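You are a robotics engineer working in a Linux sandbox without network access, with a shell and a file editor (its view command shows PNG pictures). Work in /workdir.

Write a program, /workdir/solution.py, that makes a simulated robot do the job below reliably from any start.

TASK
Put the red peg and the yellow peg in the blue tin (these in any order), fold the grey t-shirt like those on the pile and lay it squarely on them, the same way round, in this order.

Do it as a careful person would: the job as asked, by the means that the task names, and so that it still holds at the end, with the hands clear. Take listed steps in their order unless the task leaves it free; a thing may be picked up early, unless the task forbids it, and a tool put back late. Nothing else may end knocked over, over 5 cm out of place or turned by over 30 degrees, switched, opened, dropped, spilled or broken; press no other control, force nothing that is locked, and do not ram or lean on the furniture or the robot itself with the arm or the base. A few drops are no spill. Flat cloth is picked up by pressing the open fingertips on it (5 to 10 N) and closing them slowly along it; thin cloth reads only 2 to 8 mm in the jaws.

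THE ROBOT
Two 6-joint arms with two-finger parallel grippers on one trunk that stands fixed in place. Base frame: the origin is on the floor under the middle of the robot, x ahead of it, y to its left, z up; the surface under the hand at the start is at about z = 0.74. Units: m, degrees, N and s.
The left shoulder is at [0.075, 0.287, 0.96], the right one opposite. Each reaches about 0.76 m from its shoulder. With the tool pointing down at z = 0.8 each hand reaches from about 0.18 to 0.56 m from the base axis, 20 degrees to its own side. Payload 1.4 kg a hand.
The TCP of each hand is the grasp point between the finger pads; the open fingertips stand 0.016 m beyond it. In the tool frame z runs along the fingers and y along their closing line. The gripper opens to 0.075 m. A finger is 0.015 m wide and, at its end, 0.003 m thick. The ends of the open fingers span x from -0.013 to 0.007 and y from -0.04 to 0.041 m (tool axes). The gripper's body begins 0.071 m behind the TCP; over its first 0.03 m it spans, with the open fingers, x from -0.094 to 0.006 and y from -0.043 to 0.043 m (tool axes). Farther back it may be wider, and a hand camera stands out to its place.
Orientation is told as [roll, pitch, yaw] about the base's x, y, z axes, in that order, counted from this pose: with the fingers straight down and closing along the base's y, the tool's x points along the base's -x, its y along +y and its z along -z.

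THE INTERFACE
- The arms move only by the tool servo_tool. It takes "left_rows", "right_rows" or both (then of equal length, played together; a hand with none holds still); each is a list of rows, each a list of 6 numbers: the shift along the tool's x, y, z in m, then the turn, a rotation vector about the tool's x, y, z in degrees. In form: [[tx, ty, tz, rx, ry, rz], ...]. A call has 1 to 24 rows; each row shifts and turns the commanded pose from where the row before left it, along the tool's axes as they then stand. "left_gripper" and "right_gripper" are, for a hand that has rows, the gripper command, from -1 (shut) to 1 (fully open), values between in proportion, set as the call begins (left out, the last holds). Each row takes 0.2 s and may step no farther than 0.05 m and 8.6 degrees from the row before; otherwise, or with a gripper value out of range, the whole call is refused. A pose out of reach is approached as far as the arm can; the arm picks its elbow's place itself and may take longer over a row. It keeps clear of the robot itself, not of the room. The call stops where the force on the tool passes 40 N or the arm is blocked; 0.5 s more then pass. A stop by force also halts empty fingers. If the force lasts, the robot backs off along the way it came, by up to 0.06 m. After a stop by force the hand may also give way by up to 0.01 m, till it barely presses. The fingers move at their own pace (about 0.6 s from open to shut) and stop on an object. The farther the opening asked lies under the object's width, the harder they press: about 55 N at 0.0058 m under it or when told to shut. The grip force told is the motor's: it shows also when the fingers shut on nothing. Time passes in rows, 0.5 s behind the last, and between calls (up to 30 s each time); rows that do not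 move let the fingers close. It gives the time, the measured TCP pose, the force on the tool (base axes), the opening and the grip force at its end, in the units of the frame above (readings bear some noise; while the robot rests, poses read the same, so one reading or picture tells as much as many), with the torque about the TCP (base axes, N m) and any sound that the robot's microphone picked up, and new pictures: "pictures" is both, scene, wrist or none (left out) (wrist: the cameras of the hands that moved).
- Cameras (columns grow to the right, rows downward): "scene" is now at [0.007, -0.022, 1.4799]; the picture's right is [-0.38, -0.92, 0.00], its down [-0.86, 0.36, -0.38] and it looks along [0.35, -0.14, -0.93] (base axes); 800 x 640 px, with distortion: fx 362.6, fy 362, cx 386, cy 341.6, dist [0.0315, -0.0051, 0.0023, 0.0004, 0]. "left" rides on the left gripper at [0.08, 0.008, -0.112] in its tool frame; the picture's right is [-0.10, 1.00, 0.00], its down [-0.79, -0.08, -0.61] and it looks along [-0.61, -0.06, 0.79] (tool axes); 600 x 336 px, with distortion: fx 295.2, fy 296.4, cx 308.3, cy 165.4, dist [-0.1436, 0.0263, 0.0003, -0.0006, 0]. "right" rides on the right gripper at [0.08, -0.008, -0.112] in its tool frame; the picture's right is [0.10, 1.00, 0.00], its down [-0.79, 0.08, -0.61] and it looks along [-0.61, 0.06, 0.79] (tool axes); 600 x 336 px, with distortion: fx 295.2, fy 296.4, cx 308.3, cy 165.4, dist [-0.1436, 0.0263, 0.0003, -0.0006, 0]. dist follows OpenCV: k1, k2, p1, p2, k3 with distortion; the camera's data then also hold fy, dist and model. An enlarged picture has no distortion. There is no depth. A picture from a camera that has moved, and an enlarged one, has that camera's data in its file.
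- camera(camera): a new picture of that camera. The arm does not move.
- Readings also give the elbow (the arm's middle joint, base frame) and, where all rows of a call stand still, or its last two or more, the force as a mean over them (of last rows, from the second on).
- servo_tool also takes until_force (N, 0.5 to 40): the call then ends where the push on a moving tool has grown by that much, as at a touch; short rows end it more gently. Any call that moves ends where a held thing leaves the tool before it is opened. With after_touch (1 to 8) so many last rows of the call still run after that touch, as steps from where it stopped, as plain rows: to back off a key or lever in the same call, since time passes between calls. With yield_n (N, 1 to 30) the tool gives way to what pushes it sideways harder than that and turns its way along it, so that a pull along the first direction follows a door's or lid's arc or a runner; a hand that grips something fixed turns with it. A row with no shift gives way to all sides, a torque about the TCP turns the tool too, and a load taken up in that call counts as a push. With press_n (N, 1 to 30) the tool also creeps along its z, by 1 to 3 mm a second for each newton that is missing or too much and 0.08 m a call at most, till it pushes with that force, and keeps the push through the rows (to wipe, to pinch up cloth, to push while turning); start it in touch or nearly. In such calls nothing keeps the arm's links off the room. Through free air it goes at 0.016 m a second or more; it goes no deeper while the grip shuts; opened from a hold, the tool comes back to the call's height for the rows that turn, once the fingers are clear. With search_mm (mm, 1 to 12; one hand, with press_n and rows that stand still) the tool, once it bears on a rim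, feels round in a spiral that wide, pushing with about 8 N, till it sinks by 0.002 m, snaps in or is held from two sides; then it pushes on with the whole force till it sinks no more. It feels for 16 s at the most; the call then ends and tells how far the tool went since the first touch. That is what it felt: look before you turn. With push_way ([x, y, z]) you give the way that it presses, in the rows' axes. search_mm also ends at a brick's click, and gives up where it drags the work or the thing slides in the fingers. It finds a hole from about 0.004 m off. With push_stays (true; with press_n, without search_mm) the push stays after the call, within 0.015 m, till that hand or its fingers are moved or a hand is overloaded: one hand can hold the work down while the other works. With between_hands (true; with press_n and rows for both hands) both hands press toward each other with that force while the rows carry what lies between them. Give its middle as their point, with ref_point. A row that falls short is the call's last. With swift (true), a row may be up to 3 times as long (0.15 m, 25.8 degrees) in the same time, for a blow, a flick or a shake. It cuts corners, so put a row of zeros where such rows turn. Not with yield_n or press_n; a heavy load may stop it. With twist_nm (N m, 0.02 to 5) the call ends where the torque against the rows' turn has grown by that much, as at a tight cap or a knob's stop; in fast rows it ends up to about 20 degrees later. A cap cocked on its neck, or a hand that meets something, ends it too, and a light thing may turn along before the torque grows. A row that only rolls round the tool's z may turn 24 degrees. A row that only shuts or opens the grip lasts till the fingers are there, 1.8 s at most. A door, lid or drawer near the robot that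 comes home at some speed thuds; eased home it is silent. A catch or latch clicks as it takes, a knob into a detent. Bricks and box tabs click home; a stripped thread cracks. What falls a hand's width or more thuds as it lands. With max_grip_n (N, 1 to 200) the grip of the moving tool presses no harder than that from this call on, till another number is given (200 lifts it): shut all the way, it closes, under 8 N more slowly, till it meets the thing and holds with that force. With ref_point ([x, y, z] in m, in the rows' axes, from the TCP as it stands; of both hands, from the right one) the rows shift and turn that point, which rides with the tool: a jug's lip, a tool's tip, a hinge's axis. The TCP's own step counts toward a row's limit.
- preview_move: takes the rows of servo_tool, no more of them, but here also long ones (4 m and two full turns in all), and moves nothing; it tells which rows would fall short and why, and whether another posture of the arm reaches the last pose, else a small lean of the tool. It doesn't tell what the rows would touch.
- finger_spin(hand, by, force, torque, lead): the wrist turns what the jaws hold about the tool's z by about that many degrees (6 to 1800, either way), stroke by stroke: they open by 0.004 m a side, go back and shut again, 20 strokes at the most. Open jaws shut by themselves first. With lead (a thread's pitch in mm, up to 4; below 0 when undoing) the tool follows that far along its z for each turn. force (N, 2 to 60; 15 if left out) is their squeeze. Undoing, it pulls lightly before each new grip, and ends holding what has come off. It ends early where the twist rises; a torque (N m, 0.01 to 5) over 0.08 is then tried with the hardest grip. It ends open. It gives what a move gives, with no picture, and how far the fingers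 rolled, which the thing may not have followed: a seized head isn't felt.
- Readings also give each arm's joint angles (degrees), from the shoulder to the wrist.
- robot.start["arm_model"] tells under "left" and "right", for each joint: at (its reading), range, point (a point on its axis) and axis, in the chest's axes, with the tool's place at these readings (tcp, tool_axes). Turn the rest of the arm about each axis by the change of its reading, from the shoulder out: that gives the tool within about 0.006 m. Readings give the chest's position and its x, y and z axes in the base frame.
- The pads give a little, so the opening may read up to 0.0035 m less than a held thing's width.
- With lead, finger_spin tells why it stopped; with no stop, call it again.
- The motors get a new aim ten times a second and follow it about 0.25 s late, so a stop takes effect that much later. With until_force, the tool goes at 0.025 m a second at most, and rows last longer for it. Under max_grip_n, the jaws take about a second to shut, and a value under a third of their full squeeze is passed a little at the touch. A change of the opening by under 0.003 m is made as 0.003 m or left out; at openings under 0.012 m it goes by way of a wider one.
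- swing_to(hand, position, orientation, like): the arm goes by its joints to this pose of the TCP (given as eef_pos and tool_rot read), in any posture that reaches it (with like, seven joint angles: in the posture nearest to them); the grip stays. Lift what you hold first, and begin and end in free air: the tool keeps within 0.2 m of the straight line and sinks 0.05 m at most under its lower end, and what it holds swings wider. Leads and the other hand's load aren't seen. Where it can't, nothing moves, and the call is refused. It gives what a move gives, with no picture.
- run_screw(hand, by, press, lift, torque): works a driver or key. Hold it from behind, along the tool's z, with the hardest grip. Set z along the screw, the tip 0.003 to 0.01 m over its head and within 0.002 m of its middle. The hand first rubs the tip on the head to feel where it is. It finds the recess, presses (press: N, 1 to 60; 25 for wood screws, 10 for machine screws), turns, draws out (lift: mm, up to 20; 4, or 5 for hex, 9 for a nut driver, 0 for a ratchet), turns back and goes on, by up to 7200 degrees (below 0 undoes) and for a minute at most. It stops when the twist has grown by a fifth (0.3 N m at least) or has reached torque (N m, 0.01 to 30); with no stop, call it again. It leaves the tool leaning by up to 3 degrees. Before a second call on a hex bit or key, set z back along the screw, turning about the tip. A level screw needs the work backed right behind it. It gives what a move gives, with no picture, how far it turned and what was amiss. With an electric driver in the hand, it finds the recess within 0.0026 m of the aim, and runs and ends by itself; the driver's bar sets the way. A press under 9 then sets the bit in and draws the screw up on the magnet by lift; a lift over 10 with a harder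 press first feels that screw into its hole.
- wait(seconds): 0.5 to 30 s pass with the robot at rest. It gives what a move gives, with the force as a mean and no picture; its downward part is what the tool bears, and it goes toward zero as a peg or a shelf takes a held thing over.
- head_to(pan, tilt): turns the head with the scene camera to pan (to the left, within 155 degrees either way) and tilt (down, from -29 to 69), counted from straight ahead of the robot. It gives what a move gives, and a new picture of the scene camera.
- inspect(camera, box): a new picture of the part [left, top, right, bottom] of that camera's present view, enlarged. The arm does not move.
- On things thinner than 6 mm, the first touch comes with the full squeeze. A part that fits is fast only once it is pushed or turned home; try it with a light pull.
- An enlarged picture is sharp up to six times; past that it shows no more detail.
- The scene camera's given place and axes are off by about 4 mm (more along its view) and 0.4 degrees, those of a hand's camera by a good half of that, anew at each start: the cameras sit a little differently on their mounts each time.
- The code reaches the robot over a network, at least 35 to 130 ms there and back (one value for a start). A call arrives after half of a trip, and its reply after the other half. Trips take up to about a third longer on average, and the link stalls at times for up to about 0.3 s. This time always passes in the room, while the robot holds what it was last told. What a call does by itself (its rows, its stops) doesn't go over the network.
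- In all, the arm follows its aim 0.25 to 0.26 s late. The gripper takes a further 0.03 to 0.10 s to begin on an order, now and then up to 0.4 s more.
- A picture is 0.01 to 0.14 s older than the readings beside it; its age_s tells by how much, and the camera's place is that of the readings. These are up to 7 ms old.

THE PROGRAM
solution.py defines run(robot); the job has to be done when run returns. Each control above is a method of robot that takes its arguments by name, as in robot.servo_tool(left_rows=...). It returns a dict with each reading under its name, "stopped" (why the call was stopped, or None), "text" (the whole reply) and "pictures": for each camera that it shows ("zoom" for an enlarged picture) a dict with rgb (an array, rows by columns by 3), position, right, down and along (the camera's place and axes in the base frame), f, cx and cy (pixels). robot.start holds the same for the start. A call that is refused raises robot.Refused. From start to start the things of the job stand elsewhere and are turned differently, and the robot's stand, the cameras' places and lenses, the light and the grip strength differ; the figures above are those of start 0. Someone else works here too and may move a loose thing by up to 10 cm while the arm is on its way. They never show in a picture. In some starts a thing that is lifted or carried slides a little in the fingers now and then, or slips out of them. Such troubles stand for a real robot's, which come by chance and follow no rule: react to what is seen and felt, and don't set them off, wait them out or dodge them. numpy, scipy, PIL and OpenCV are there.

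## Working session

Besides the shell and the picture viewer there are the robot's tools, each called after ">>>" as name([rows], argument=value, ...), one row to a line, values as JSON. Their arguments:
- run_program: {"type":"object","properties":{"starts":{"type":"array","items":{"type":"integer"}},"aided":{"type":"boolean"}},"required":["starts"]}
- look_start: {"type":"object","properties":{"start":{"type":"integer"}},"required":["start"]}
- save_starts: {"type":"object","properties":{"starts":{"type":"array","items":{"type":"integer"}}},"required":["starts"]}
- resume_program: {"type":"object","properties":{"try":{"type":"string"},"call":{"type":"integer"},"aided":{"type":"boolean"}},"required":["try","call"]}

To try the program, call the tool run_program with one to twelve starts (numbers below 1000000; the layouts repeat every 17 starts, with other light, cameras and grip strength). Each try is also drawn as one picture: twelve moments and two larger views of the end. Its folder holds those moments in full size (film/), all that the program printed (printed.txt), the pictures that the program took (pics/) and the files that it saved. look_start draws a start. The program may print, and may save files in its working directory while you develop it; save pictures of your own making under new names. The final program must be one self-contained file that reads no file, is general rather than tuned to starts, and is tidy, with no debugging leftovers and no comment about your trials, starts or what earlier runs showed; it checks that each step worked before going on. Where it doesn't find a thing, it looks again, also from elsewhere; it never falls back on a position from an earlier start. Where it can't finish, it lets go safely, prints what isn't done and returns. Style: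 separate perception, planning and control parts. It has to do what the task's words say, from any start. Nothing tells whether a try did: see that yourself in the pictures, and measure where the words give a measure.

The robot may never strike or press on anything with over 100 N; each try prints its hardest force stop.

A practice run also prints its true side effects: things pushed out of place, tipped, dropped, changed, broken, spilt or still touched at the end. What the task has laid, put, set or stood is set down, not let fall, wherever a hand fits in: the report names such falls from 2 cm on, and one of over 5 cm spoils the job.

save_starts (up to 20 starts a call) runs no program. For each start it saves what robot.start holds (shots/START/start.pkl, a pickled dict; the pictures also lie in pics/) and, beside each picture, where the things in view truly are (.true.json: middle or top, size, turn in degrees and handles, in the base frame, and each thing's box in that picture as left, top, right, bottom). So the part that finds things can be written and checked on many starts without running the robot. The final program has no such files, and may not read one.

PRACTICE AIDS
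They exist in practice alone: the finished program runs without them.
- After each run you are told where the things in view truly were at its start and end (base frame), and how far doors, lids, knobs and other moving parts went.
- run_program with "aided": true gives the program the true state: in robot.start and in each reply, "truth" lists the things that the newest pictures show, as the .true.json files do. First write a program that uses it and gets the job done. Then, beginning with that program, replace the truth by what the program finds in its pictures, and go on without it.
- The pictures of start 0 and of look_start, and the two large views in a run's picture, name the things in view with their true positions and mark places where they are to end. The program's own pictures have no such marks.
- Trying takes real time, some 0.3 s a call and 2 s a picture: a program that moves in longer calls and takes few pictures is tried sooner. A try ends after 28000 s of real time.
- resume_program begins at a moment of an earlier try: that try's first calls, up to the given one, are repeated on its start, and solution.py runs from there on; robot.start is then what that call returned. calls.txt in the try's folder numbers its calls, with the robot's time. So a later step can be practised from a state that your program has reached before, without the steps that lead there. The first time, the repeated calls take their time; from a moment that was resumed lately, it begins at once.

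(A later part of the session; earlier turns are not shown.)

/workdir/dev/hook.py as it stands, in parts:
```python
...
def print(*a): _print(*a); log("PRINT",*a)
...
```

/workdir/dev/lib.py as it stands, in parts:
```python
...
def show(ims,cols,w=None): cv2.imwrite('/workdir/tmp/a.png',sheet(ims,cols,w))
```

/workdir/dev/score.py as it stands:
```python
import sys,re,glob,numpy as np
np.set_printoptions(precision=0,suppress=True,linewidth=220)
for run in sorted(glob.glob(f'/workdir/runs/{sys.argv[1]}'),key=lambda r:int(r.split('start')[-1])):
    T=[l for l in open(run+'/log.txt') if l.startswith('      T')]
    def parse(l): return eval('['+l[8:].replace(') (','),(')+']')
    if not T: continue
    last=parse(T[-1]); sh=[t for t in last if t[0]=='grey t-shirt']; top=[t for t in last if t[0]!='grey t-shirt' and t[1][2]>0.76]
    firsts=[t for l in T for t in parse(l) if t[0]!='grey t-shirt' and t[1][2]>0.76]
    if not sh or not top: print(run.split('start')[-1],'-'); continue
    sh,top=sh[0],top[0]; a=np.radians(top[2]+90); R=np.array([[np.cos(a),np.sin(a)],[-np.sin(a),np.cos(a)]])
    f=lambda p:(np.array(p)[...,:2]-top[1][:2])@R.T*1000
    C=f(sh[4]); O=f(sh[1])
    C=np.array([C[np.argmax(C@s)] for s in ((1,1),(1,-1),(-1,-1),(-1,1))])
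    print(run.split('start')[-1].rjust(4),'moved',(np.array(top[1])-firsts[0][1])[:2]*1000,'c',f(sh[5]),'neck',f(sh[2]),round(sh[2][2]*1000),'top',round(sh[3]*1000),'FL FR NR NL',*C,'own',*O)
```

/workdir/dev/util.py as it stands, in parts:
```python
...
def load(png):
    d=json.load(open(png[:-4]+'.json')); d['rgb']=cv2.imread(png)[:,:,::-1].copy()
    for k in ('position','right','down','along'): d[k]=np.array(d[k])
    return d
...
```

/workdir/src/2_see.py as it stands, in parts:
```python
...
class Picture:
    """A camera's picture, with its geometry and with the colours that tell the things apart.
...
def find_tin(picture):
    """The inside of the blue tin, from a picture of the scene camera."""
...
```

>>> run_program(starts=[0,7,12,22,2,8,17,24,39,36,4,5], aided=true)

```text
start 0: the program ran to its end; ended at 362 s after 206 calls; force stops 0; side effects: none; picture: runs/043_start0/film.png
truly, at the start (base frame, m): red peg middle [0.343, 0.074, 0.748], turned -112.0 degrees; peg tin top [0.628, 0.171, 0.744], turned -102.0 degrees; yellow peg middle [0.43, 0.079, 0.748], turned -90.0 degrees; grey t-shirt middle [0.444, -0.18, 0.742], its own corners (two of the hem, then the upper outer ends) [[0.184, -0.362, 0.742], [0.184, 0.002, 0.743], [0.571, 0.095, 0.743], [0.571, -0.455, 0.743]], the middle of its top edge [0.668, -0.18, 0.742], 100% lying open; hessian middle [0.332, 0.334, 0.759], its own corners [[0.314, 0.443, 0.743], [0.346, 0.346, 0.743], [0.417, 0.236, 0.743], [0.229, 0.319, 0.743]], 35% lying open; folded grey t-shirt middle [0.317, -0.538, 0.771], turned -91.0 degrees
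truly, at the end (base frame, m): red peg middle [0.635, 0.191, 0.752], turned -5.0 degrees; peg tin top [0.633, 0.169, 0.744], turned -99.0 degrees; yellow peg middle [0.63, 0.161, 0.752], turned -11.0 degrees; grey t-shirt middle [0.314, -0.537, 0.793], its own corners (two of the hem, then the upper outer ends) [[0.421, -0.5, 0.787], [0.426, -0.58, 0.792], [0.33, -0.494, 0.797], [0.317, -0.54, 0.79]], the middle of its top edge [0.424, -0.563, 0.789], 28% lying open; hessian middle [0.332, 0.334, 0.759], its own corners [[0.314, 0.443, 0.743], [0.346, 0.346, 0.743], [0.417, 0.236, 0.743], [0.229, 0.319, 0.743]], 35% lying open; folded grey t-shirt middle [0.317, -0.538, 0.771], turned -91.0 degrees; folded grey t-shirt middle [0.326, -0.547, 0.75], turned -93.0 degrees; short fence middle [0.53, 0.37, 0.758], turned -90.0 degrees; long fence middle [0.495, 0.635, 0.759], turned -90.0 degrees; short fence middle [0.58, 0.37, 0.758], turned -90.0 degrees; long fence middle [0.545, 0.635, 0.758], turned -90.0 degrees

start 7: the program ran to its end; ended at 365 s after 195 calls; force stops 0; side effects: none; picture: runs/043_start7/film.png
truly, at the start (base frame, m): red peg middle [0.335, 0.014, 0.748], turned -121.0 degrees; peg tin top [0.688, 0.079, 0.744], turned -115.0 degrees; yellow peg middle [0.402, 0.022, 0.748], turned -86.0 degrees; grey t-shirt middle [0.444, -0.23, 0.742], its own corners (two of the hem, then the upper outer ends) [[0.184, -0.412, 0.742], [0.184, -0.048, 0.743], [0.571, 0.045, 0.743], [0.571, -0.505, 0.743]], the middle of its top edge [0.668, -0.23, 0.742], 100% lying open; long fence middle [0.495, 0.585, 0.759], turned -90.0 degrees; hessian middle [0.332, 0.284, 0.759], its own corners [[0.314, 0.393, 0.743], [0.346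, 0.296, 0.743], [0.417, 0.186, 0.743], [0.229, 0.269, 0.743]], 35% lying open; long fence middle [0.545, 0.585, 0.758], turned -90.0 degrees; short fence middle [0.53, 0.32, 0.758], turned -90.0 degrees; short fence middle [0.58, 0.32, 0.758], turned -90.0 degrees; casting frame leaflet middle [0.734, 0.505, 0.873], turned -90.0 degrees; folded grey t-shirt middle [0.359, -0.607, 0.771], turned -99.0 degrees; folded grey t-shirt middle [0.367, -0.623, 0.75], turned -101.0 degrees
truly, at the end (base frame, m): red peg middle [0.694, 0.098, 0.752], turned -21.0 degrees; peg tin top [0.686, 0.08, 0.744], turned -116.0 degrees; yellow peg middle [0.67, 0.073, 0.752], turned -29.0 degrees; grey t-shirt middle [0.359, -0.597, 0.795], its own corners (two of the hem, then the upper outer ends) [[0.462, -0.576, 0.792], [0.479, -0.652, 0.798], [0.328, -0.687, 0.79], [0.365, -0.532, 0.791]], the middle of its top edge [0.46, -0.619, 0.798], 26% lying open; hessian middle [0.332, 0.284, 0.759], its own corners [[0.314, 0.393, 0.743], [0.346, 0.296, 0.743], [0.417, 0.186, 0.743], [0.229, 0.269, 0.743]], 35% lying open; folded grey t-shirt middle [0.359, -0.607, 0.771], turned -99.0 degrees; folded grey t-shirt middle [0.367, -0.623, 0.75], turned -101.0 degrees; long fence middle [0.495, 0.585, 0.759], turned -90.0 degrees; short fence middle [0.53, 0.32, 0.758], turned -90.0 degrees; long fence middle [0.545, 0.585, 0.758], turned -90.0 degrees; short fence middle [0.58, 0.32, 0.758], turned -90.0 degrees

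start 12: the program ran to its end; ended at 457 s after 267 calls; force stops 0; side effects: none; picture: runs/043_start12/film.png
truly, at the start (base frame, m): red peg middle [0.316, 0.176, 0.748], turned -164.0 degrees; peg tin top [0.668, 0.206, 0.744], turned -114.0 degrees; yellow peg middle [0.539, 0.223, 0.748], turned -51.0 degrees; grey t-shirt middle [0.444, -0.13, 0.742], its own corners (two of the hem, then the upper outer ends) [[0.184, -0.312, 0.742], [0.184, 0.052, 0.743], [0.571, 0.145, 0.743], [0.571, -0.405, 0.743]], the middle of its top edge [0.668, -0.13, 0.742], 100% lying open; hessian middle [0.332, 0.384, 0.759], its own corners [[0.314, 0.493, 0.743], [0.346, 0.396, 0.743], [0.417, 0.286, 0.743], [0.229, 0.369, 0.743]], 35% lying open; long fence middle [0.495, 0.685, 0.759], turned -90.0 degrees; long fence middle [0.545, 0.685, 0.758], turned -90.0 degrees; short fence middle [0.53, 0.42, 0.758], turned -90.0 degrees; short fence middle [0.58, 0.42, 0.758], turned -90.0 degrees
truly, at the end (base frame, m): red peg middle [0.675, 0.215, 0.752], turned 123.0 degrees; peg tin top [0.668, 0.206, 0.744], turned -114.0 degrees; yellow peg middle [0.658, 0.188, 0.752], turned -37.0 degrees; grey t-shirt middle [0.341, -0.476, 0.79], its own corners (two of the hem, then the upper outer ends) [[0.399, -0.4, 0.793], [0.451, -0.481, 0.791], [0.354, -0.473, 0.79], [0.389, -0.458, 0.788]], the middle of its top edge [0.454, -0.441, 0.779], 29% lying open; hessian middle [0.332, 0.384, 0.759], its own corners [[0.314, 0.493, 0.743], [0.346, 0.396, 0.743], [0.417, 0.286, 0.743], [0.229, 0.369, 0.743]], 35% lying open; folded grey t-shirt middle [0.341, -0.513, 0.771], turned -79.0 degrees; folded grey t-shirt middle [0.355, -0.512, 0.75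], turned -82.0 degrees; short fence middle [0.53, 0.42, 0.758], turned -90.0 degrees; short fence middle [0.58, 0.42, 0.758], turned -90.0 degrees; long fence middle [0.495, 0.685, 0.759], turned -90.0 degrees
While trying to fold its right side in: the shirt slipped out of the right hand.
While trying to lay it on the pile: the right hand got no hold of the shirt.

start 22: the program ran to its end; ended at 340 s after 193 calls; force stops 0; side effects: none; picture: runs/043_start22/film.png
truly, at the start (base frame, m): red peg middle [0.237, 0.036, 0.748], turned -25.0 degrees; peg tin top [0.586, 0.18, 0.744], turned -97.0 degrees; yellow peg middle [0.376, 0.063, 0.748], turned -90.0 degrees; grey t-shirt middle [0.444, -0.18, 0.742], its own corners (two of the hem, then the upper outer ends) [[0.184, -0.362, 0.742], [0.184, 0.002, 0.743], [0.571, 0.095, 0.743], [0.571, -0.455, 0.743]], the middle of its top edge [0.668, -0.18, 0.742], 100% lying open; hessian middle [0.332, 0.334, 0.759], its own corners [[0.314, 0.443, 0.743], [0.346, 0.346, 0.743], [0.417, 0.236, 0.743], [0.229, 0.319, 0.743]], 35% lying open; blue tin middle [0.586, 0.18, 0.757], turned -97.0 degrees; short fence middle [0.53, 0.37, 0.758], turned -90.0 degrees; short fence middle [0.58, 0.37, 0.758], turned -90.0 degrees; folded grey t-shirt middle [0.39, -0.578, 0.771], turned -89.0 degrees; folded grey t-shirt middle [0.4, -0.586, 0.75], turned -92.0 degrees
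truly, at the end (base frame, m): red peg middle [0.582, 0.198, 0.752], turned -3.0 degrees; peg tin top [0.584, 0.18, 0.744], turned -97.0 degrees; yellow peg middle [0.573, 0.169, 0.752], turned -5.0 degrees; grey t-shirt middle [0.395, -0.586, 0.793], its own corners (two of the hem, then the upper outer ends) [[0.532, -0.581, 0.777], [0.514, -0.658, 0.797], [0.349, -0.571, 0.786], [0.415, -0.491, 0.787]], the middle of its top edge [0.485, -0.636, 0.799], 28% lying open; hessian middle [0.332, 0.334, 0.759], its own corners [[0.314, 0.443, 0.743], [0.346, 0.346, 0.743], [0.417, 0.236, 0.743], [0.229, 0.319, 0.743]], 35% lying open; short fence middle [0.53, 0.37, 0.758], turned -90.0 degrees; folded grey t-shirt middle [0.39, -0.578, 0.771], turned -89.0 degrees; folded grey t-shirt middle [0.4, -0.586, 0.75], turned -92.0 degrees; long fence middle [0.495, 0.635, 0.759], turned -90.0 degrees; short fence middle [0.58, 0.37, 0.758], turned -90.0 degrees; long fence middle [0.545, 0.635, 0.758], turned -90.0 degrees

start 2: the program ran to its end; ended at 369 s after 211 calls; force stops 0; side effects: none; picture: runs/043_start2/film.png
truly, at the start (base frame, m): red peg middle [0.373, 0.106, 0.748], turned -114.0 degrees; peg tin top [0.744, 0.129, 0.744], turned -102.0 degrees; yellow peg middle [0.466, 0.129, 0.748], turned -73.0 degrees; grey t-shirt middle [0.494, -0.13, 0.742], its own corners (two of the hem, then the upper outer ends) [[0.234, -0.312, 0.742], [0.234, 0.052, 0.743], [0.621, 0.145, 0.743], [0.621, -0.405, 0.743]], the middle of its top edge [0.718, -0.13, 0.742], 100% lying open; hessian middle [0.382, 0.384, 0.759], its own corners [[0.364, 0.493, 0.743], [0.396, 0.396, 0.743], [0.467, 0.286, 0.743], [0.279, 0.369, 0.743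]], 35% lying open; folded grey t-shirt middle [0.404, -0.501, 0.771], turned -93.0 degrees
truly, at the end (base frame, m): red peg middle [0.758, 0.146, 0.752], turned -17.0 degrees; peg tin top [0.745, 0.129, 0.744], turned -103.0 degrees; yellow peg middle [0.752, 0.115, 0.752], turned -10.0 degrees; grey t-shirt middle [0.402, -0.495, 0.795], its own corners (two of the hem, then the upper outer ends) [[0.533, -0.506, 0.785], [0.531, -0.546, 0.794], [0.383, -0.49, 0.791], [0.402, -0.436, 0.79]], the middle of its top edge [0.497, -0.513, 0.803], 26% lying open; hessian middle [0.382, 0.384, 0.759], its own corners [[0.364, 0.493, 0.743], [0.396, 0.396, 0.743], [0.467, 0.286, 0.743], [0.279, 0.369, 0.743]], 35% lying open; folded grey t-shirt middle [0.404, -0.501, 0.771], turned -93.0 degrees; folded grey t-shirt middle [0.413, -0.512, 0.75], turned -96.0 degrees; short fence middle [0.58, 0.42, 0.758], turned -90.0 degrees

start 8: the program ran to its end; ended at 403 s after 226 calls; force stops 0; side effects: red peg was let fall 4 cm into its place; picture: runs/043_start8/film.png
truly, at the start (base frame, m): red peg middle [0.429, 0.123, 0.748], turned -99.0 degrees; peg tin top [0.797, 0.155, 0.744], turned -57.0 degrees; yellow peg middle [0.501, 0.135, 0.748], turned -89.0 degrees; grey t-shirt middle [0.544, -0.13, 0.742], its own corners (two of the hem, then the upper outer ends) [[0.284, -0.312, 0.742], [0.284, 0.052, 0.743], [0.671, 0.145, 0.743], [0.671, -0.405, 0.743]], the middle of its top edge [0.768, -0.13, 0.742], 100% lying open; hessian middle [0.432, 0.384, 0.759], its own corners [[0.414, 0.493, 0.743], [0.446, 0.396, 0.743], [0.517, 0.286, 0.743], [0.329, 0.369, 0.743]], 35% lying open
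truly, at the end (base frame, m): red peg middle [0.789, 0.14, 0.752], turned -25.0 degrees; peg tin top [0.797, 0.155, 0.744], turned -57.0 degrees; yellow peg middle [0.776, 0.152, 0.768], turned -2.0 degrees; grey t-shirt middle [0.405, -0.461, 0.793], its own corners (two of the hem, then the upper outer ends) [[0.526, -0.43, 0.793], [0.53, -0.506, 0.792], [0.429, -0.451, 0.788], [0.418, -0.383, 0.796]], the middle of its top edge [0.506, -0.474, 0.787], 28% lying open; hessian middle [0.432, 0.384, 0.759], its own corners [[0.414, 0.493, 0.743], [0.446, 0.396, 0.743], [0.517, 0.286, 0.743], [0.329, 0.369, 0.743]], 35% lying open; folded grey t-shirt middle [0.411, -0.484, 0.771], turned -96.0 degrees; folded grey t-shirt middle [0.419, -0.498, 0.75], turned -98.0 degrees
While trying to fold its right side in: the shirt slipped out of the left hand.

start 17: the program ran to its end; ended at 359 s after 206 calls; force stops 0; side effects: none; picture: runs/043_start17/film.png
truly, at the start (base frame, m): red peg middle [0.343, 0.074, 0.748], turned -112.0 degrees; peg tin top [0.628, 0.171, 0.744], turned -102.0 degrees; yellow peg middle [0.43, 0.079, 0.748], turned -90.0 degrees; grey t-shirt middle [0.444, -0.18, 0.742], its own corners (two of the hem, then the upper outer ends) [[0.184, -0.362, 0.742], [0.184, 0.002, 0.743], [0.571, 0.095, 0.743], [0.571, -0.455, 0.743]], the middle of its top edge [0.668, -0.18, 0.742], 100% lying open; hessian middle [0.332, 0.334, 0.759], its own corners [[0.314, 0.443, 0.743], [0.346, 0.346, 0.743], [0.417, 0.236, 0.743], [0.229, 0.319, 0.743]], 35% lying open; blue tin middle [0.628, 0.171, 0.757], turned -102.0 degrees; short fence middle [0.53, 0.37, 0.758], turned -90.0 degrees; short fence middle [0.58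, 0.37, 0.758], turned -90.0 degrees; folded grey t-shirt middle [0.317, -0.538, 0.771], turned -91.0 degrees
truly, at the end (base frame, m): red peg middle [0.63, 0.197, 0.752], turned -9.0 degrees; peg tin top [0.629, 0.171, 0.744], turned -102.0 degrees; yellow peg middle [0.628, 0.165, 0.752], turned -8.0 degrees; grey t-shirt middle [0.322, -0.553, 0.794], its own corners (two of the hem, then the upper outer ends) [[0.451, -0.533, 0.796], [0.433, -0.623, 0.791], [0.327, -0.537, 0.798], [0.335, -0.568, 0.793]], the middle of its top edge [0.423, -0.574, 0.795], 27% lying open; hessian middle [0.332, 0.334, 0.759], its own corners [[0.314, 0.443, 0.743], [0.346, 0.346, 0.743], [0.417, 0.236, 0.743], [0.229, 0.319, 0.743]], 35% lying open; folded grey t-shirt middle [0.317, -0.538, 0.771], turned -91.0 degrees; folded grey t-shirt middle [0.326, -0.547, 0.75], turned -93.0 degrees; short fence middle [0.53, 0.37, 0.758], turned -90.0 degrees; long fence middle [0.495, 0.635, 0.759], turned -90.0 degrees; short fence middle [0.58, 0.37, 0.758], turned -90.0 degrees; long fence middle [0.545, 0.635, 0.758], turned -90.0 degrees

start 24: the program ran to its end; ended at 364 s after 201 calls; force stops 0; side effects: none; picture: runs/043_start24/film.png
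truly, at the start (base frame, m): red peg middle [0.335, 0.014, 0.748], turned -121.0 degrees; peg tin top [0.688, 0.079, 0.744], turned -115.0 degrees; yellow peg middle [0.402, 0.022, 0.748], turned -86.0 degrees; grey t-shirt middle [0.444, -0.23, 0.742], its own corners (two of the hem, then the upper outer ends) [[0.184, -0.412, 0.742], [0.184, -0.048, 0.743], [0.571, 0.045, 0.743], [0.571, -0.505, 0.743]], the middle of its top edge [0.668, -0.23, 0.742], 100% lying open; long fence middle [0.495, 0.585, 0.759], turned -90.0 degrees; hessian middle [0.332, 0.284, 0.759], its own corners [[0.314, 0.393, 0.743], [0.346, 0.296, 0.743], [0.417, 0.186, 0.743], [0.229, 0.269, 0.743]], 35% lying open; long fence middle [0.545, 0.585, 0.758], turned -90.0 degrees; short fence middle [0.53, 0.32, 0.758], turned -90.0 degrees; short fence middle [0.58, 0.32, 0.758], turned -90.0 degrees; casting frame leaflet middle [0.734, 0.505, 0.873], turned -90.0 degrees
truly, at the end (base frame, m): red peg middle [0.695, 0.099, 0.752], turned -40.0 degrees; peg tin top [0.688, 0.079, 0.744], turned -115.0 degrees; yellow peg middle [0.679, 0.068, 0.752], turned -31.0 degrees; grey t-shirt middle [0.356, -0.606, 0.794], its own corners (two of the hem, then the upper outer ends) [[0.469, -0.601, 0.792], [0.466, -0.667, 0.792], [0.374, -0.571, 0.799], [0.386, -0.498, 0.788]], the middle of its top edge [0.456, -0.644, 0.788], 28% lying open; hessian middle [0.332, 0.284, 0.759], its own corners [[0.314, 0.393, 0.743], [0.346, 0.296, 0.743], [0.417, 0.186, 0.743], [0.229, 0.269, 0.743]], 35% lying open; folded grey t-shirt middle [0.359, -0.607, 0.771], turned -99.0 degrees; folded grey t-shirt middle [0.367, -0.623, 0.75], turned -101.0 degrees; short fence middle [0.53, 0.32, 0.758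], turned -90.0 degrees; long fence middle [0.495, 0.585, 0.759], turned -90.0 degrees; long fence middle [0.545, 0.585, 0.758], turned -90.0 degrees; short fence middle [0.58, 0.32, 0.758], turned -90.0 degrees

start 39: the program ran to its end; ended at 377 s after 203 calls; force stops 0; side effects: none; picture: runs/043_start39/film.png
truly, at the start (base frame, m): red peg middle [0.237, 0.036, 0.748], turned -25.0 degrees; peg tin top [0.586, 0.18, 0.744], turned -97.0 degrees; yellow peg middle [0.376, 0.063, 0.748], turned -90.0 degrees; grey t-shirt middle [0.444, -0.18, 0.742], its own corners (two of the hem, then the upper outer ends) [[0.184, -0.362, 0.742], [0.184, 0.002, 0.743], [0.571, 0.095, 0.743], [0.571, -0.455, 0.743]], the middle of its top edge [0.668, -0.18, 0.742], 100% lying open; hessian middle [0.332, 0.334, 0.759], its own corners [[0.314, 0.443, 0.743], [0.346, 0.346, 0.743], [0.417, 0.236, 0.743], [0.229, 0.319, 0.743]], 35% lying open; blue tin middle [0.586, 0.18, 0.757], turned -97.0 degrees; short fence middle [0.53, 0.37, 0.758], turned -90.0 degrees; short fence middle [0.58, 0.37, 0.758], turned -90.0 degrees
truly, at the end (base frame, m): red peg middle [0.586, 0.198, 0.752], turned -7.0 degrees; peg tin top [0.584, 0.18, 0.744], turned -97.0 degrees; yellow peg middle [0.588, 0.17, 0.752], turned -10.0 degrees; grey t-shirt middle [0.392, -0.578, 0.795], its own corners (two of the hem, then the upper outer ends) [[0.51, -0.522, 0.792], [0.505, -0.636, 0.793], [0.402, -0.553, 0.793], [0.415, -0.591, 0.786]], the middle of its top edge [0.495, -0.592, 0.788], 28% lying open; hessian middle [0.332, 0.334, 0.759], its own corners [[0.314, 0.443, 0.743], [0.346, 0.346, 0.743], [0.417, 0.236, 0.743], [0.229, 0.319,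 0.743]], 35% lying open; short fence middle [0.53, 0.37, 0.758], turned -90.0 degrees; folded grey t-shirt middle [0.39, -0.578, 0.771], turned -89.0 degrees; folded grey t-shirt middle [0.4, -0.586, 0.75], turned -92.0 degrees; short fence middle [0.58, 0.37, 0.758], turned -90.0 degrees; long fence middle [0.495, 0.635, 0.759], turned -90.0 degrees; long fence middle [0.545, 0.635, 0.758], turned -90.0 degrees

start 36: the program ran to its end; ended at 108 s after 79 calls; force stops 1, the hardest at 49 N; side effects: none; picture: runs/043_start36/film.png
truly, at the start (base frame, m): red peg middle [0.373, 0.106, 0.748], turned -114.0 degrees; peg tin top [0.744, 0.129, 0.744], turned -102.0 degrees; yellow peg middle [0.466, 0.129, 0.748], turned -73.0 degrees; grey t-shirt middle [0.494, -0.13, 0.742], its own corners (two of the hem, then the upper outer ends) [[0.234, -0.312, 0.742], [0.234, 0.052, 0.743], [0.621, 0.145, 0.743], [0.621, -0.405, 0.743]], the middle of its top edge [0.718, -0.13, 0.742], 100% lying open; hessian middle [0.382, 0.384, 0.759], its own corners [[0.364, 0.493, 0.743], [0.396, 0.396, 0.743], [0.467, 0.286, 0.743], [0.279, 0.369, 0.743]], 35% lying open; short fence middle [0.58, 0.42, 0.758], turned -90.0 degrees; folded grey t-shirt middle [0.404, -0.501, 0.771], turned -93.0 degrees; folded grey t-shirt middle [0.413, -0.512, 0.75], turned -96.0 degrees; long fence middle [0.545, 0.685, 0.759], turned -90.0 degrees
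truly, at the end (base frame, m): red peg middle [0.281, 0.726, 0.769], turned 27.0 degrees; peg tin top [0.744, 0.129, 0.744], turned -102.0 degrees; yellow peg middle [0.466, 0.129, 0.748], turned -73.0 degrees; grey t-shirt middle [0.494, -0.13, 0.742], its own corners (two of the hem, then the upper outer ends) [[0.234, -0.312, 0.742], [0.234, 0.052, 0.743], [0.621, 0.145, 0.743], [0.621, -0.405, 0.743]], the middle of its top edge [0.718, -0.13, 0.742], 100% lying open; hessian middle [0.382, 0.384, 0.759], its own corners [[0.364, 0.493, 0.743], [0.396, 0.396, 0.743], [0.467, 0.286, 0.743], [0.279, 0.369, 0.743]], 35% lying open; folded grey t-shirt middle [0.404, -0.501, 0.771], turned -93.0 degrees; folded grey t-shirt middle [0.413, -0.512, 0.75], turned -96.0 degrees; short fence middle [0.58, 0.42, 0.758], turned -90.0 degrees
While trying to put the red peg in the tin: the tin is not ahead of the hand.
While trying to put the red peg in the tin: a move was stopped (stopped in row 4 (left hand): the force on the tool passed its limit at 49 N (the readings are from after the stop); the commanded pose is now the measured one).
While trying to put the red peg in the tin: it is not under the hand.
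While trying to put the red peg in the tin: it is not under the hand.
GAVE UP put the red peg in the tin
END 'NoneType' object has no attribute 'origin'

start 4: the program ran to its end; ended at 357 s after 191 calls; force stops 0; side effects: none; picture: runs/043_start4/film.png
truly, at the start (base frame, m): red peg middle [0.332, 0.068, 0.748], turned -30.0 degrees; peg tin top [0.622, 0.171, 0.744], turned -95.0 degrees; yellow peg middle [0.44, 0.09, 0.748], turned -89.0 degrees; grey t-shirt middle [0.444, -0.18, 0.742], its own corners (two of the hem, then the upper outer ends) [[0.184, -0.362, 0.742], [0.184, 0.002, 0.743], [0.571, 0.095, 0.743], [0.571, -0.455, 0.743]], the middle of its top edge [0.668, -0.18, 0.742], 100% lying open; hessian middle [0.332, 0.334, 0.759], its own corners [[0.314, 0.443, 0.743], [0.346, 0.346, 0.743], [0.417, 0.236, 0.743], [0.229, 0.319, 0.743]], 35% lying open; blue tin middle [0.622, 0.171, 0.757], turned -95.0 degrees; short fence middle [0.53, 0.37, 0.758], turned -90.0 degrees; short fence middle [0.58, 0.37, 0.758], turned -90.0 degrees
truly, at the end (base frame, m): red peg middle [0.625, 0.186, 0.752], turned -7.0 degrees; peg tin top [0.623, 0.17, 0.744], turned -95.0 degrees; yellow peg middle [0.626, 0.154, 0.752], turned -8.0 degrees; grey t-shirt middle [0.377, -0.578, 0.794], its own corners (two of the hem, then the upper outer ends) [[0.491, -0.509, 0.797], [0.497, -0.617, 0.794], [0.356, -0.58, 0.786], [0.374, -0.497, 0.792]], the middle of its top edge [0.49, -0.599, 0.788], 28% lying open; hessian middle [0.332, 0.334, 0.759], its own corners [[0.314, 0.443, 0.743], [0.346, 0.346, 0.743], [0.417, 0.236, 0.743], [0.229, 0.319, 0.743]], 35% lying open; folded grey t-shirt middle [0.384, -0.571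, 0.771], turned -89.0 degrees; short fence middle [0.53, 0.37, 0.758], turned -90.0 degrees; folded grey t-shirt middle [0.393, -0.578, 0.75], turned -92.0 degrees; long fence middle [0.495, 0.635, 0.759], turned -90.0 degrees; short fence middle [0.58, 0.37, 0.758], turned -90.0 degrees

start 5: the program ran to its end; ended at 344 s after 198 calls; force stops 0; side effects: none; picture: runs/043_start5/film.png
truly, at the start (base frame, m): red peg middle [0.237, 0.036, 0.748], turned -25.0 degrees; peg tin top [0.586, 0.18, 0.744], turned -97.0 degrees; yellow peg middle [0.376, 0.063, 0.748], turned -90.0 degrees; grey t-shirt middle [0.444, -0.18, 0.742], its own corners (two of the hem, then the upper outer ends) [[0.184, -0.362, 0.742], [0.184, 0.002, 0.743], [0.571, 0.095, 0.743], [0.571, -0.455, 0.743]], the middle of its top edge [0.668, -0.18, 0.742], 100% lying open; hessian middle [0.332, 0.334, 0.759], its own corners [[0.314, 0.443, 0.743], [0.346, 0.346, 0.743], [0.417, 0.236, 0.743], [0.229, 0.319, 0.743]], 35% lying open; blue tin middle [0.586, 0.18, 0.757], turned -97.0 degrees; short fence middle [0.53, 0.37, 0.758], turned -90.0 degrees; short fence middle [0.58, 0.37, 0.758], turned -90.0 degrees; folded grey t-shirt middle [0.39, -0.578, 0.771], turned -89.0 degrees
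truly, at the end (base frame, m): red peg middle [0.593, 0.198, 0.752], turned -12.0 degrees; peg tin top [0.578, 0.182, 0.744], turned -96.0 degrees; yellow peg middle [0.583, 0.166, 0.752], turned -5.0 degrees; grey t-shirt middle [0.391, -0.575, 0.794], its own corners (two of the hem, then the upper outer ends) [[0.518, -0.534, 0.784], [0.515, -0.612, 0.798], [0.359, -0.56, 0.787], [0.409, -0.485, 0.789]], the middle of its top edge [0.492, -0.61, 0.801], 29% lying open; hessian middle [0.332, 0.334, 0.759], its own corners [[0.314, 0.443, 0.743], [0.346, 0.346, 0.743], [0.417, 0.236, 0.743], [0.229, 0.319, 0.743]], 35% lying open; short fence middle [0.53, 0.37, 0.758], turned -90.0 degrees; folded grey t-shirt middle [0.39, -0.578, 0.771], turned -89.0 degrees; folded grey t-shirt middle [0.4, -0.586, 0.75], turned -92.0 degrees; long fence middle [0.495, 0.635, 0.759], turned -90.0 degrees; short fence middle [0.58, 0.37, 0.758], turned -90.0 degrees; long fence middle [0.545, 0.635, 0.758], turned -90.0 degrees
```

```bash
cd /workdir; python dev/score.py '043_start*' 2>&1 | tail -16; python dev/widths.py '043_start*' 2>&1 | tail -16; sed -n 1,60p runs/043_start36/log.txt | cut -c1-200
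```

```text
   0 moved [0. 0.] c [-3.  1.] neck [107. -23.] 789 top 818 FL FR NR NL [116. 104.] [ 111. -102.] [-109.  -92.] [-100.  107.] own [103.  40.] [110. -40.] [12. 44.] [ 0. -2.]
   2 moved [0. 0.] c [-2.  6.] neck [94. -7.] 803 top 828 FL FR NR NL [147.  74.] [ 119. -107.] [-99. -63.] [-95. 106.] own [129.   2.] [129. -38.] [-22.  10.] [-5. 65.]
   4 moved [0. 0.] c [-7. -7.] neck [105. -30.] 788 top 817 FL FR NR NL [117.  98.] [ 112. -110.] [-109.  -98.] [-99. 106.] own [108.  60.] [112. -48.] [-28.  -9.] [-9. 74.]
   5 moved [0. 0.] c [1. 3.] neck [101. -34.] 801 top 819 FL FR NR NL [138. 103.] [126. -98.] [-109.  -82.] [-83. 118.] own [129.  42.] [124. -36.] [-31.  19.] [21. 93.]
   7 moved [0. 0.] c [-2. 10.] neck [102.   4.] 798 top 826 FL FR NR NL [130.  83.] [124. -81.] [-102.  -73.] [-78. 113.] own [97. 47.] [126. -26.] [-18. -84.] [-6. 75.]
   8 moved [0. 0.] c [-8. 22.] neck [93. 20.] 787 top 822 FL FR NR NL [116. 131.] [126. -73.] [-102.  -80.] [-114.  119.] own [109.  66.] [121.  -9.] [14. 35.] [ -4. 101.]
  12 moved [0. 0.] c [ 7. 36.] neck [125.  49.] 779 top 817 FL FR NR NL [106. 154.] [119. -68.] [-88. -79.] [-106.  125.] own [ 78. 100.] [114.  10.] [20. 37.] [58. 45.]
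  17 moved [0. 0.] c [  5. -15.] neck [107. -34.] 795 top 824 FL FR NR NL [146.  59.] [ 102. -126.] [-114.  -82.] [-55. 100.] own [134.   7.] [117. -83.] [10.  1.] [ 19. -30.]
  22 moved [0. 0.] c [ 5. -8.] neck [ 94. -60.] 799 top 816 FL FR NR NL [153.  53.] [ 104. -125.] [-115.  -65.] [-55. 116.] own [142.  -5.] [123. -82.] [-41.   8.] [27. 87.]
  24 moved [0. 0.] c [-3.  1.] neck [102. -21.] 788 top 821 FL FR NR NL [124.  94.] [ 114. -105.] [-109.  -86.] [-100.  106.] own [108.  23.] [115. -43.] [ 9. 38.] [ 10. 112.]
  36 moved [0. 0.] c [ 70. 375.] neck [294. 387.] 742 top 747 FL FR NR NL [183. 656.] [212. 107.] [-180.  180.] [-199.  543.] own [-180.  180.] [-199.  543.] [183. 656.] [212. 107.]
  39 moved [0. 0.] c [ 2. -0.] neck [105. -16.] 788 top 828 FL FR NR NL [131. 100.] [ 112. -112.] [-111.  -80.] [-67. 110.] own [121.  54.] [114. -60.] [12. 25.] [ 25. -13.]
  0 off [-7. -2.]  0.0 left [102. 104. 103. 102. 100.] strip [206. 208. 203. 206. 204.] mid [ -3.   0.   3.  -3. -11.] 5:237x210 6:233x215 7:234x221
  2 off [  8. -10.]  2.6 left [90. 82. 82. 77. 92.] strip [194. 186. 181. 173. 185.] mid [ 3. -1. -1. -5.  1.] 5:253x192 6:245x191 7:247x190
  4 off [-6. 12.] -1.2 left [103. 103. 101.  99.  95.] strip [208. 209. 207. 202. 196.] mid [-1.  0.  1. -1. -5.] 5:236x210 6:231x212 7:231x222
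  5 off [-4. -3.] -0.2 left [102. 103. 103. 101.  98.] strip [212. 214. 211. 207. 207.] mid [ -2.  -1.   3.  -2. -10.] 5:245x218 6:238x225 7:237x233
  7 off [-8.  8.] -0.9 left [105. 107. 108. 109. 109.] strip [173. 170. 173. 199. 212.] mid [ -2.   0.   2. -12. -20.] 5:239x198 6:233x190 7:228x198
  8 off [8. 2.]  1.3 left [103. 105. 105. 108. 110.] strip [210. 210. 210. 211. 210.] mid [-0.  0. -0. -0. -1.] 5:243x216 6:238x209 7:235x216
 12 off [-21.   6.] -0.6 left [111. 112. 110. 118. 120.] strip [203. 205. 212. 223. 224.] mid [-1.  0.  0. -3. -8.] 5:239x228 6:230x224 7:229x227
 17 off [-7.  7.]  0.3 left [106. 109. 107. 108. 104.] strip [208. 207. 216. 213. 208.] mid [-3.  3. -0.  0. -3.] 5:240x211 6:235x206 7:236x216
 22 off [ 3. -9.]  2.1 left [104. 101. 101.  97.  89.] strip [206. 205. 201. 197. 199.] mid [ -1.  -1.   3.   0. -10.] 5:248x208 6:239x213 7:240x217
 24 off [-10.  14.] -1.7 left [105. 103. 101. 101. 103.] strip [197. 198. 202. 201. 202.] mid [-3. -0.  3. -1. -5.] 5:238x205 6:234x199 7:237x212
 36
 39 off [-4.  8.] -0.6 left [108. 110. 108. 107. 105.] strip [214. 219. 214. 212. 214.] mid [-1. -0.  3. -1. -9.] 5:237x218 6:223x222 7:226x229
variant 1
== 0 put the red peg in the tin; after call 0; tin=None shirt=None bundle=None pile=None
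  1    4.5 servo l19 [0.248 0.421 0.985] [20.  9.  0.] F[2. 0. 0.] w75.0 g0 r19 [ 0.07  -0.568  0.967] [-88.  10.  -0.] F[-0. -1.  0.] w75.0 g0 
      d l[-2.  1.  0.] r[-0.  2.  2.]
  2    5.6 head_ pic:scene 
      T ('grey t-shirt', [[0.234, -0.312, 0.742], [0.234, 0.052, 0.743], [0.621, 0.145, 0.743], [0.621, -0.405, 0.743]], [0.718, -0.13, 0.742], 0.747, [[0.621, 0.145, 0.743], [0.234, 0.052, 0.743], [0
  3    7.0 head_ pic:scene 
  4    8.6 head_ pic:scene 
  5    0.0 inspe pic:zoom 
  6    0.0 camer pic:scene 
  7   10.2 head_ pic:scene 
  8   11.7 head_ pic:scene 
  9    0.0 inspe pic:zoom 
 10    0.0 inspe pic:zoom 
 11   17.4 servo l24 [0.381 0.128 0.822] [-104.   10.    0.] F[-2.  0.  0.] w40.0 g0 
 12   18.4 servo l2 [0.379 0.112 0.794] [-110.    9.    0.] F[-0. -1.  2.] w40.0 g0 
      d l[4. 4. 4.]
 13    0.0 camer pic:left 
 14   19.6 servo l3 [0.375 0.09  0.764] [-113.   10.    0.] F[-1.  1.  1.] w40.0 g0 
      d l[ 2. -2. -1.]
 15   20.9 servo l4 [0.375 0.091 0.745] [-113.   10.    0.] F[-1.  0.  2.] w40.0 g0 P 
      d l[ 1. -1. -4.]
 16   21.9 servo l2 [0.374 0.091 0.744] [-113.   10.    0.] F[-1.  1.  5.] w40.0 g0 P 
 17   22.9 servo l1 [0.374 0.091 0.745] [-113.   10.    0.] F[ 2. -0.  0.] w40.0 g0 
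      d l[ 0. -0. -3.]
 18   23.8 servo l1 [0.375 0.092 0.745] [-113.   10.    0.] F[ 1. -1.  0.] w16.0 g52 
 19   29.3 servo l24 [0.37  0.625 0.813] [-7.  8.  0.] F[-3. -3. -0.] w16.0 g52 
 20   30.7 servo l4 [0.302 0.689 0.815] [ 9.  7. -0.] F[-2. -4.  1.] w16.0 g52 
      d l[ 6.  0. -2.]
 21    0.0 camer pic:left 
   > peg_in_hand: -0.002041107032097589
   > tin_from_hand: Box([0.324  0.7649],25.9,[0.104 0.094])
 22   33.5 servo l10 [0.275 0.74  0.817] [25. 12.  0.] F[-2. -3. -0.] w15.7 g53 
      d l[-3. -3.  0.]
 23    0.0 camer pic:left 
   > peg_in_hand: 0.0005888925158941544
   > tin_from_hand: None
PRINT While trying to put the red peg in the tin: the tin is not ahead of the hand.
 24   36.3 servo l3 [0.275 0.741 0.769] [26. 12.  0.] F[-0.  1.  7.] w15.7 g52 
      d l[0. 1. 2.]
 25   37.2 servo l1 [0.275 0.74  0.768] [26. 12.  0.] F[-2. -4.  2.] w39.8 g0 
 26   38.6 servo l4 [0.278 0.745 0.828] [26. 13.  1.] F[ 0. -0. -2.] w39.8 g0 
      d l[ 3.  5. -8.]
 27   42.8 servo l18 [0.253 0.419 0.994] [20. 10. -1.] F[1. 1. 0.] w39.8 g0 
      d l[ 3. -1.  9.]
 28    0.0 inspe pic:zoom 
 29    0.0 camer pic:scene 
 30   44.3 head_ pic:scene 
 31   45.7 head_ pic:scene 
 32    0.0 inspe pic:zoom 
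 33    0.0 inspe pic:zoom 
 34    0.0 camer pic:scene 
 35   47.2 head_ pic:scene 
 36   51.4 servo l18 [0.261 0.733 0.796] [32. 35.  0.] F[ 0. -1.  1.] w39.8 g0 
      d l[-12.  -4.   3.]
 37    0.0 camer pic:left 
 38   54.0 servo l10 [0.324 0.918 0.802] [50. 47. -0.] F[ 0.  0. -0.] w39.8 g0 
      d l[6. 1. 3.]
 39    0.0 camer pic:left 
 40   56.6 servo l10 [0.37  0.884 0.798] [32. 46.  4.] F[-0. -1.  1.] w39.8 g0 
```

```bash
cd /workdir && cat dev/lib.py; ls runs/043_start36/pics | head -20; python - <<'E'
exec(open('/workdir/dev/lib.py').read())
import glob
fs=sorted(glob.glob('runs/043_start36/pics/*scene.png'))[:3]
print(fs)
ims=[]
for f in fs[1:3]:
    p=load(f); print(f,find_tin(p))
    im=cv2.imread(f); m=im.copy(); m[p.masks['blue']]=(255,0,255); ims+= [im,m]
show(ims,2,700)
E
```

```text
import sys,re,glob; sys.path.insert(0,'/workdir/dev')
from util import *
for _f in sorted(glob.glob('/workdir/src/[1-3]_*.py')): exec(open(_f).read())
np.set_printoptions(precision=3,suppress=True,linewidth=220)
def runs(pat): return sorted(glob.glob(f'/workdir/runs/{pat}'),key=lambda r:(r.split('_start')[0],int(r.split('start')[-1].split('_')[0])))
def name(run): return run.split('start')[-1]
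def events(run):
    """list of dict(step, kind 'pic'|'peek'|'found'|'truth', ...) in order"""
    files={c:sorted(glob.glob(f'{run}/pics/*_{c}.png')) for c in ('zoom','scene','left','right')}
    for c in ('scene','left','right'): files[c]=[f for f in files[c] if '/000_' not in f]
    tips={}; k={c:0 for c in files}; step=None; out=[]; last=None
    for l in open(run+'/log.txt'):
        if l.startswith('=='): step=l.split()[1].strip(';')
        for h,v in re.findall(r' ([lr])\d+ \[([^\]]*)\]',l if 'servo' in l else ''): tips[{'l':'left','r':'right'}[h]]=np.array(v.split(),float)
        m=re.search(r'pic:(\w+)',l)
        if m and k[m[1]]<len(files[m[1]]):
            last=dict(step=step,cam=m[1],file=files[m[1]][k[m[1]]],found=[],tips=dict(tips),peek=None,truth=last and last['truth']); k[m[1]]+=1; out.append(last)
        elif l.startswith('PEEK'): last['peek']=eval(l[5:])
        elif l.startswith('   >') and last: last['found'].append(l[5:].strip())
        elif l.startswith('      T') and last: last['truth']=eval('['+l[8:].replace(') (','),(')+']')
    return out
def fr(t): return Frame(np.array(t[:2]),t[2])
def bgr(d): return cv2.cvtColor(np.ascontiguousarray(d['rgb']),cv2.COLOR_RGB2BGR)
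def dots(a,p,pts,z,col,r=1):
    for q in p.project(at_height(pts,z)): cv2.circle(a,tuple(map(int,q)),r,col,-1)
def poly(a,p,pts,z,col): cv2.polylines(a,[np.int32(p.project(at_height(pts,z)))],True,col,1)
def label(a,t): cv2.putText(a,t,(8,24),0,0.7,(0,255,255),2); return a
def show(ims,cols,w=None): cv2.imwrite('/workdir/tmp/a.png',sheet(ims,cols,w))
000_left.json
000_left.png
000_right.json
000_right.png
000_scene.json
000_scene.png
002_scene.json
002_scene.png
003_scene.json
003_scene.png
004_scene.json
004_scene.png
005_zoom.json
005_zoom.png
006_scene.json
006_scene.png
007_scene.json
007_scene.png
008_scene.json
008_scene.png
['runs/043_start36/pics/000_scene.png', 'runs/043_start36/pics/002_scene.png', 'runs/043_start36/pics/003_scene.png']Traceback (most recent call last):
  File "<stdin>", line 7, in <module>
  File "<string>", line 142, in find_tin
AttributeError: 'dict' object has no attribute 'masks'
```

```bash
cd /workdir && python - <<'E'
exec(open('/workdir/dev/lib.py').read())
import glob
fs=sorted(glob.glob('runs/043_start36/pics/*scene.png'))[:3]
ims=[]
for f in fs[1:3]:
    p=Picture(load(f)); print(f,find_tin(p))
    im=cv2.imread(f); m=im.copy(); m[p.masks['blue']]=(255,0,255); ims+= [im,m]
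show(ims,2,700)
E
```

```text
runs/043_start36/pics/002_scene.png None
runs/043_start36/pics/003_scene.png Box(origin=array([0.338, 0.696]), yaw=np.float64(2.718822950514806), size=array([0.104, 0.094]))
```

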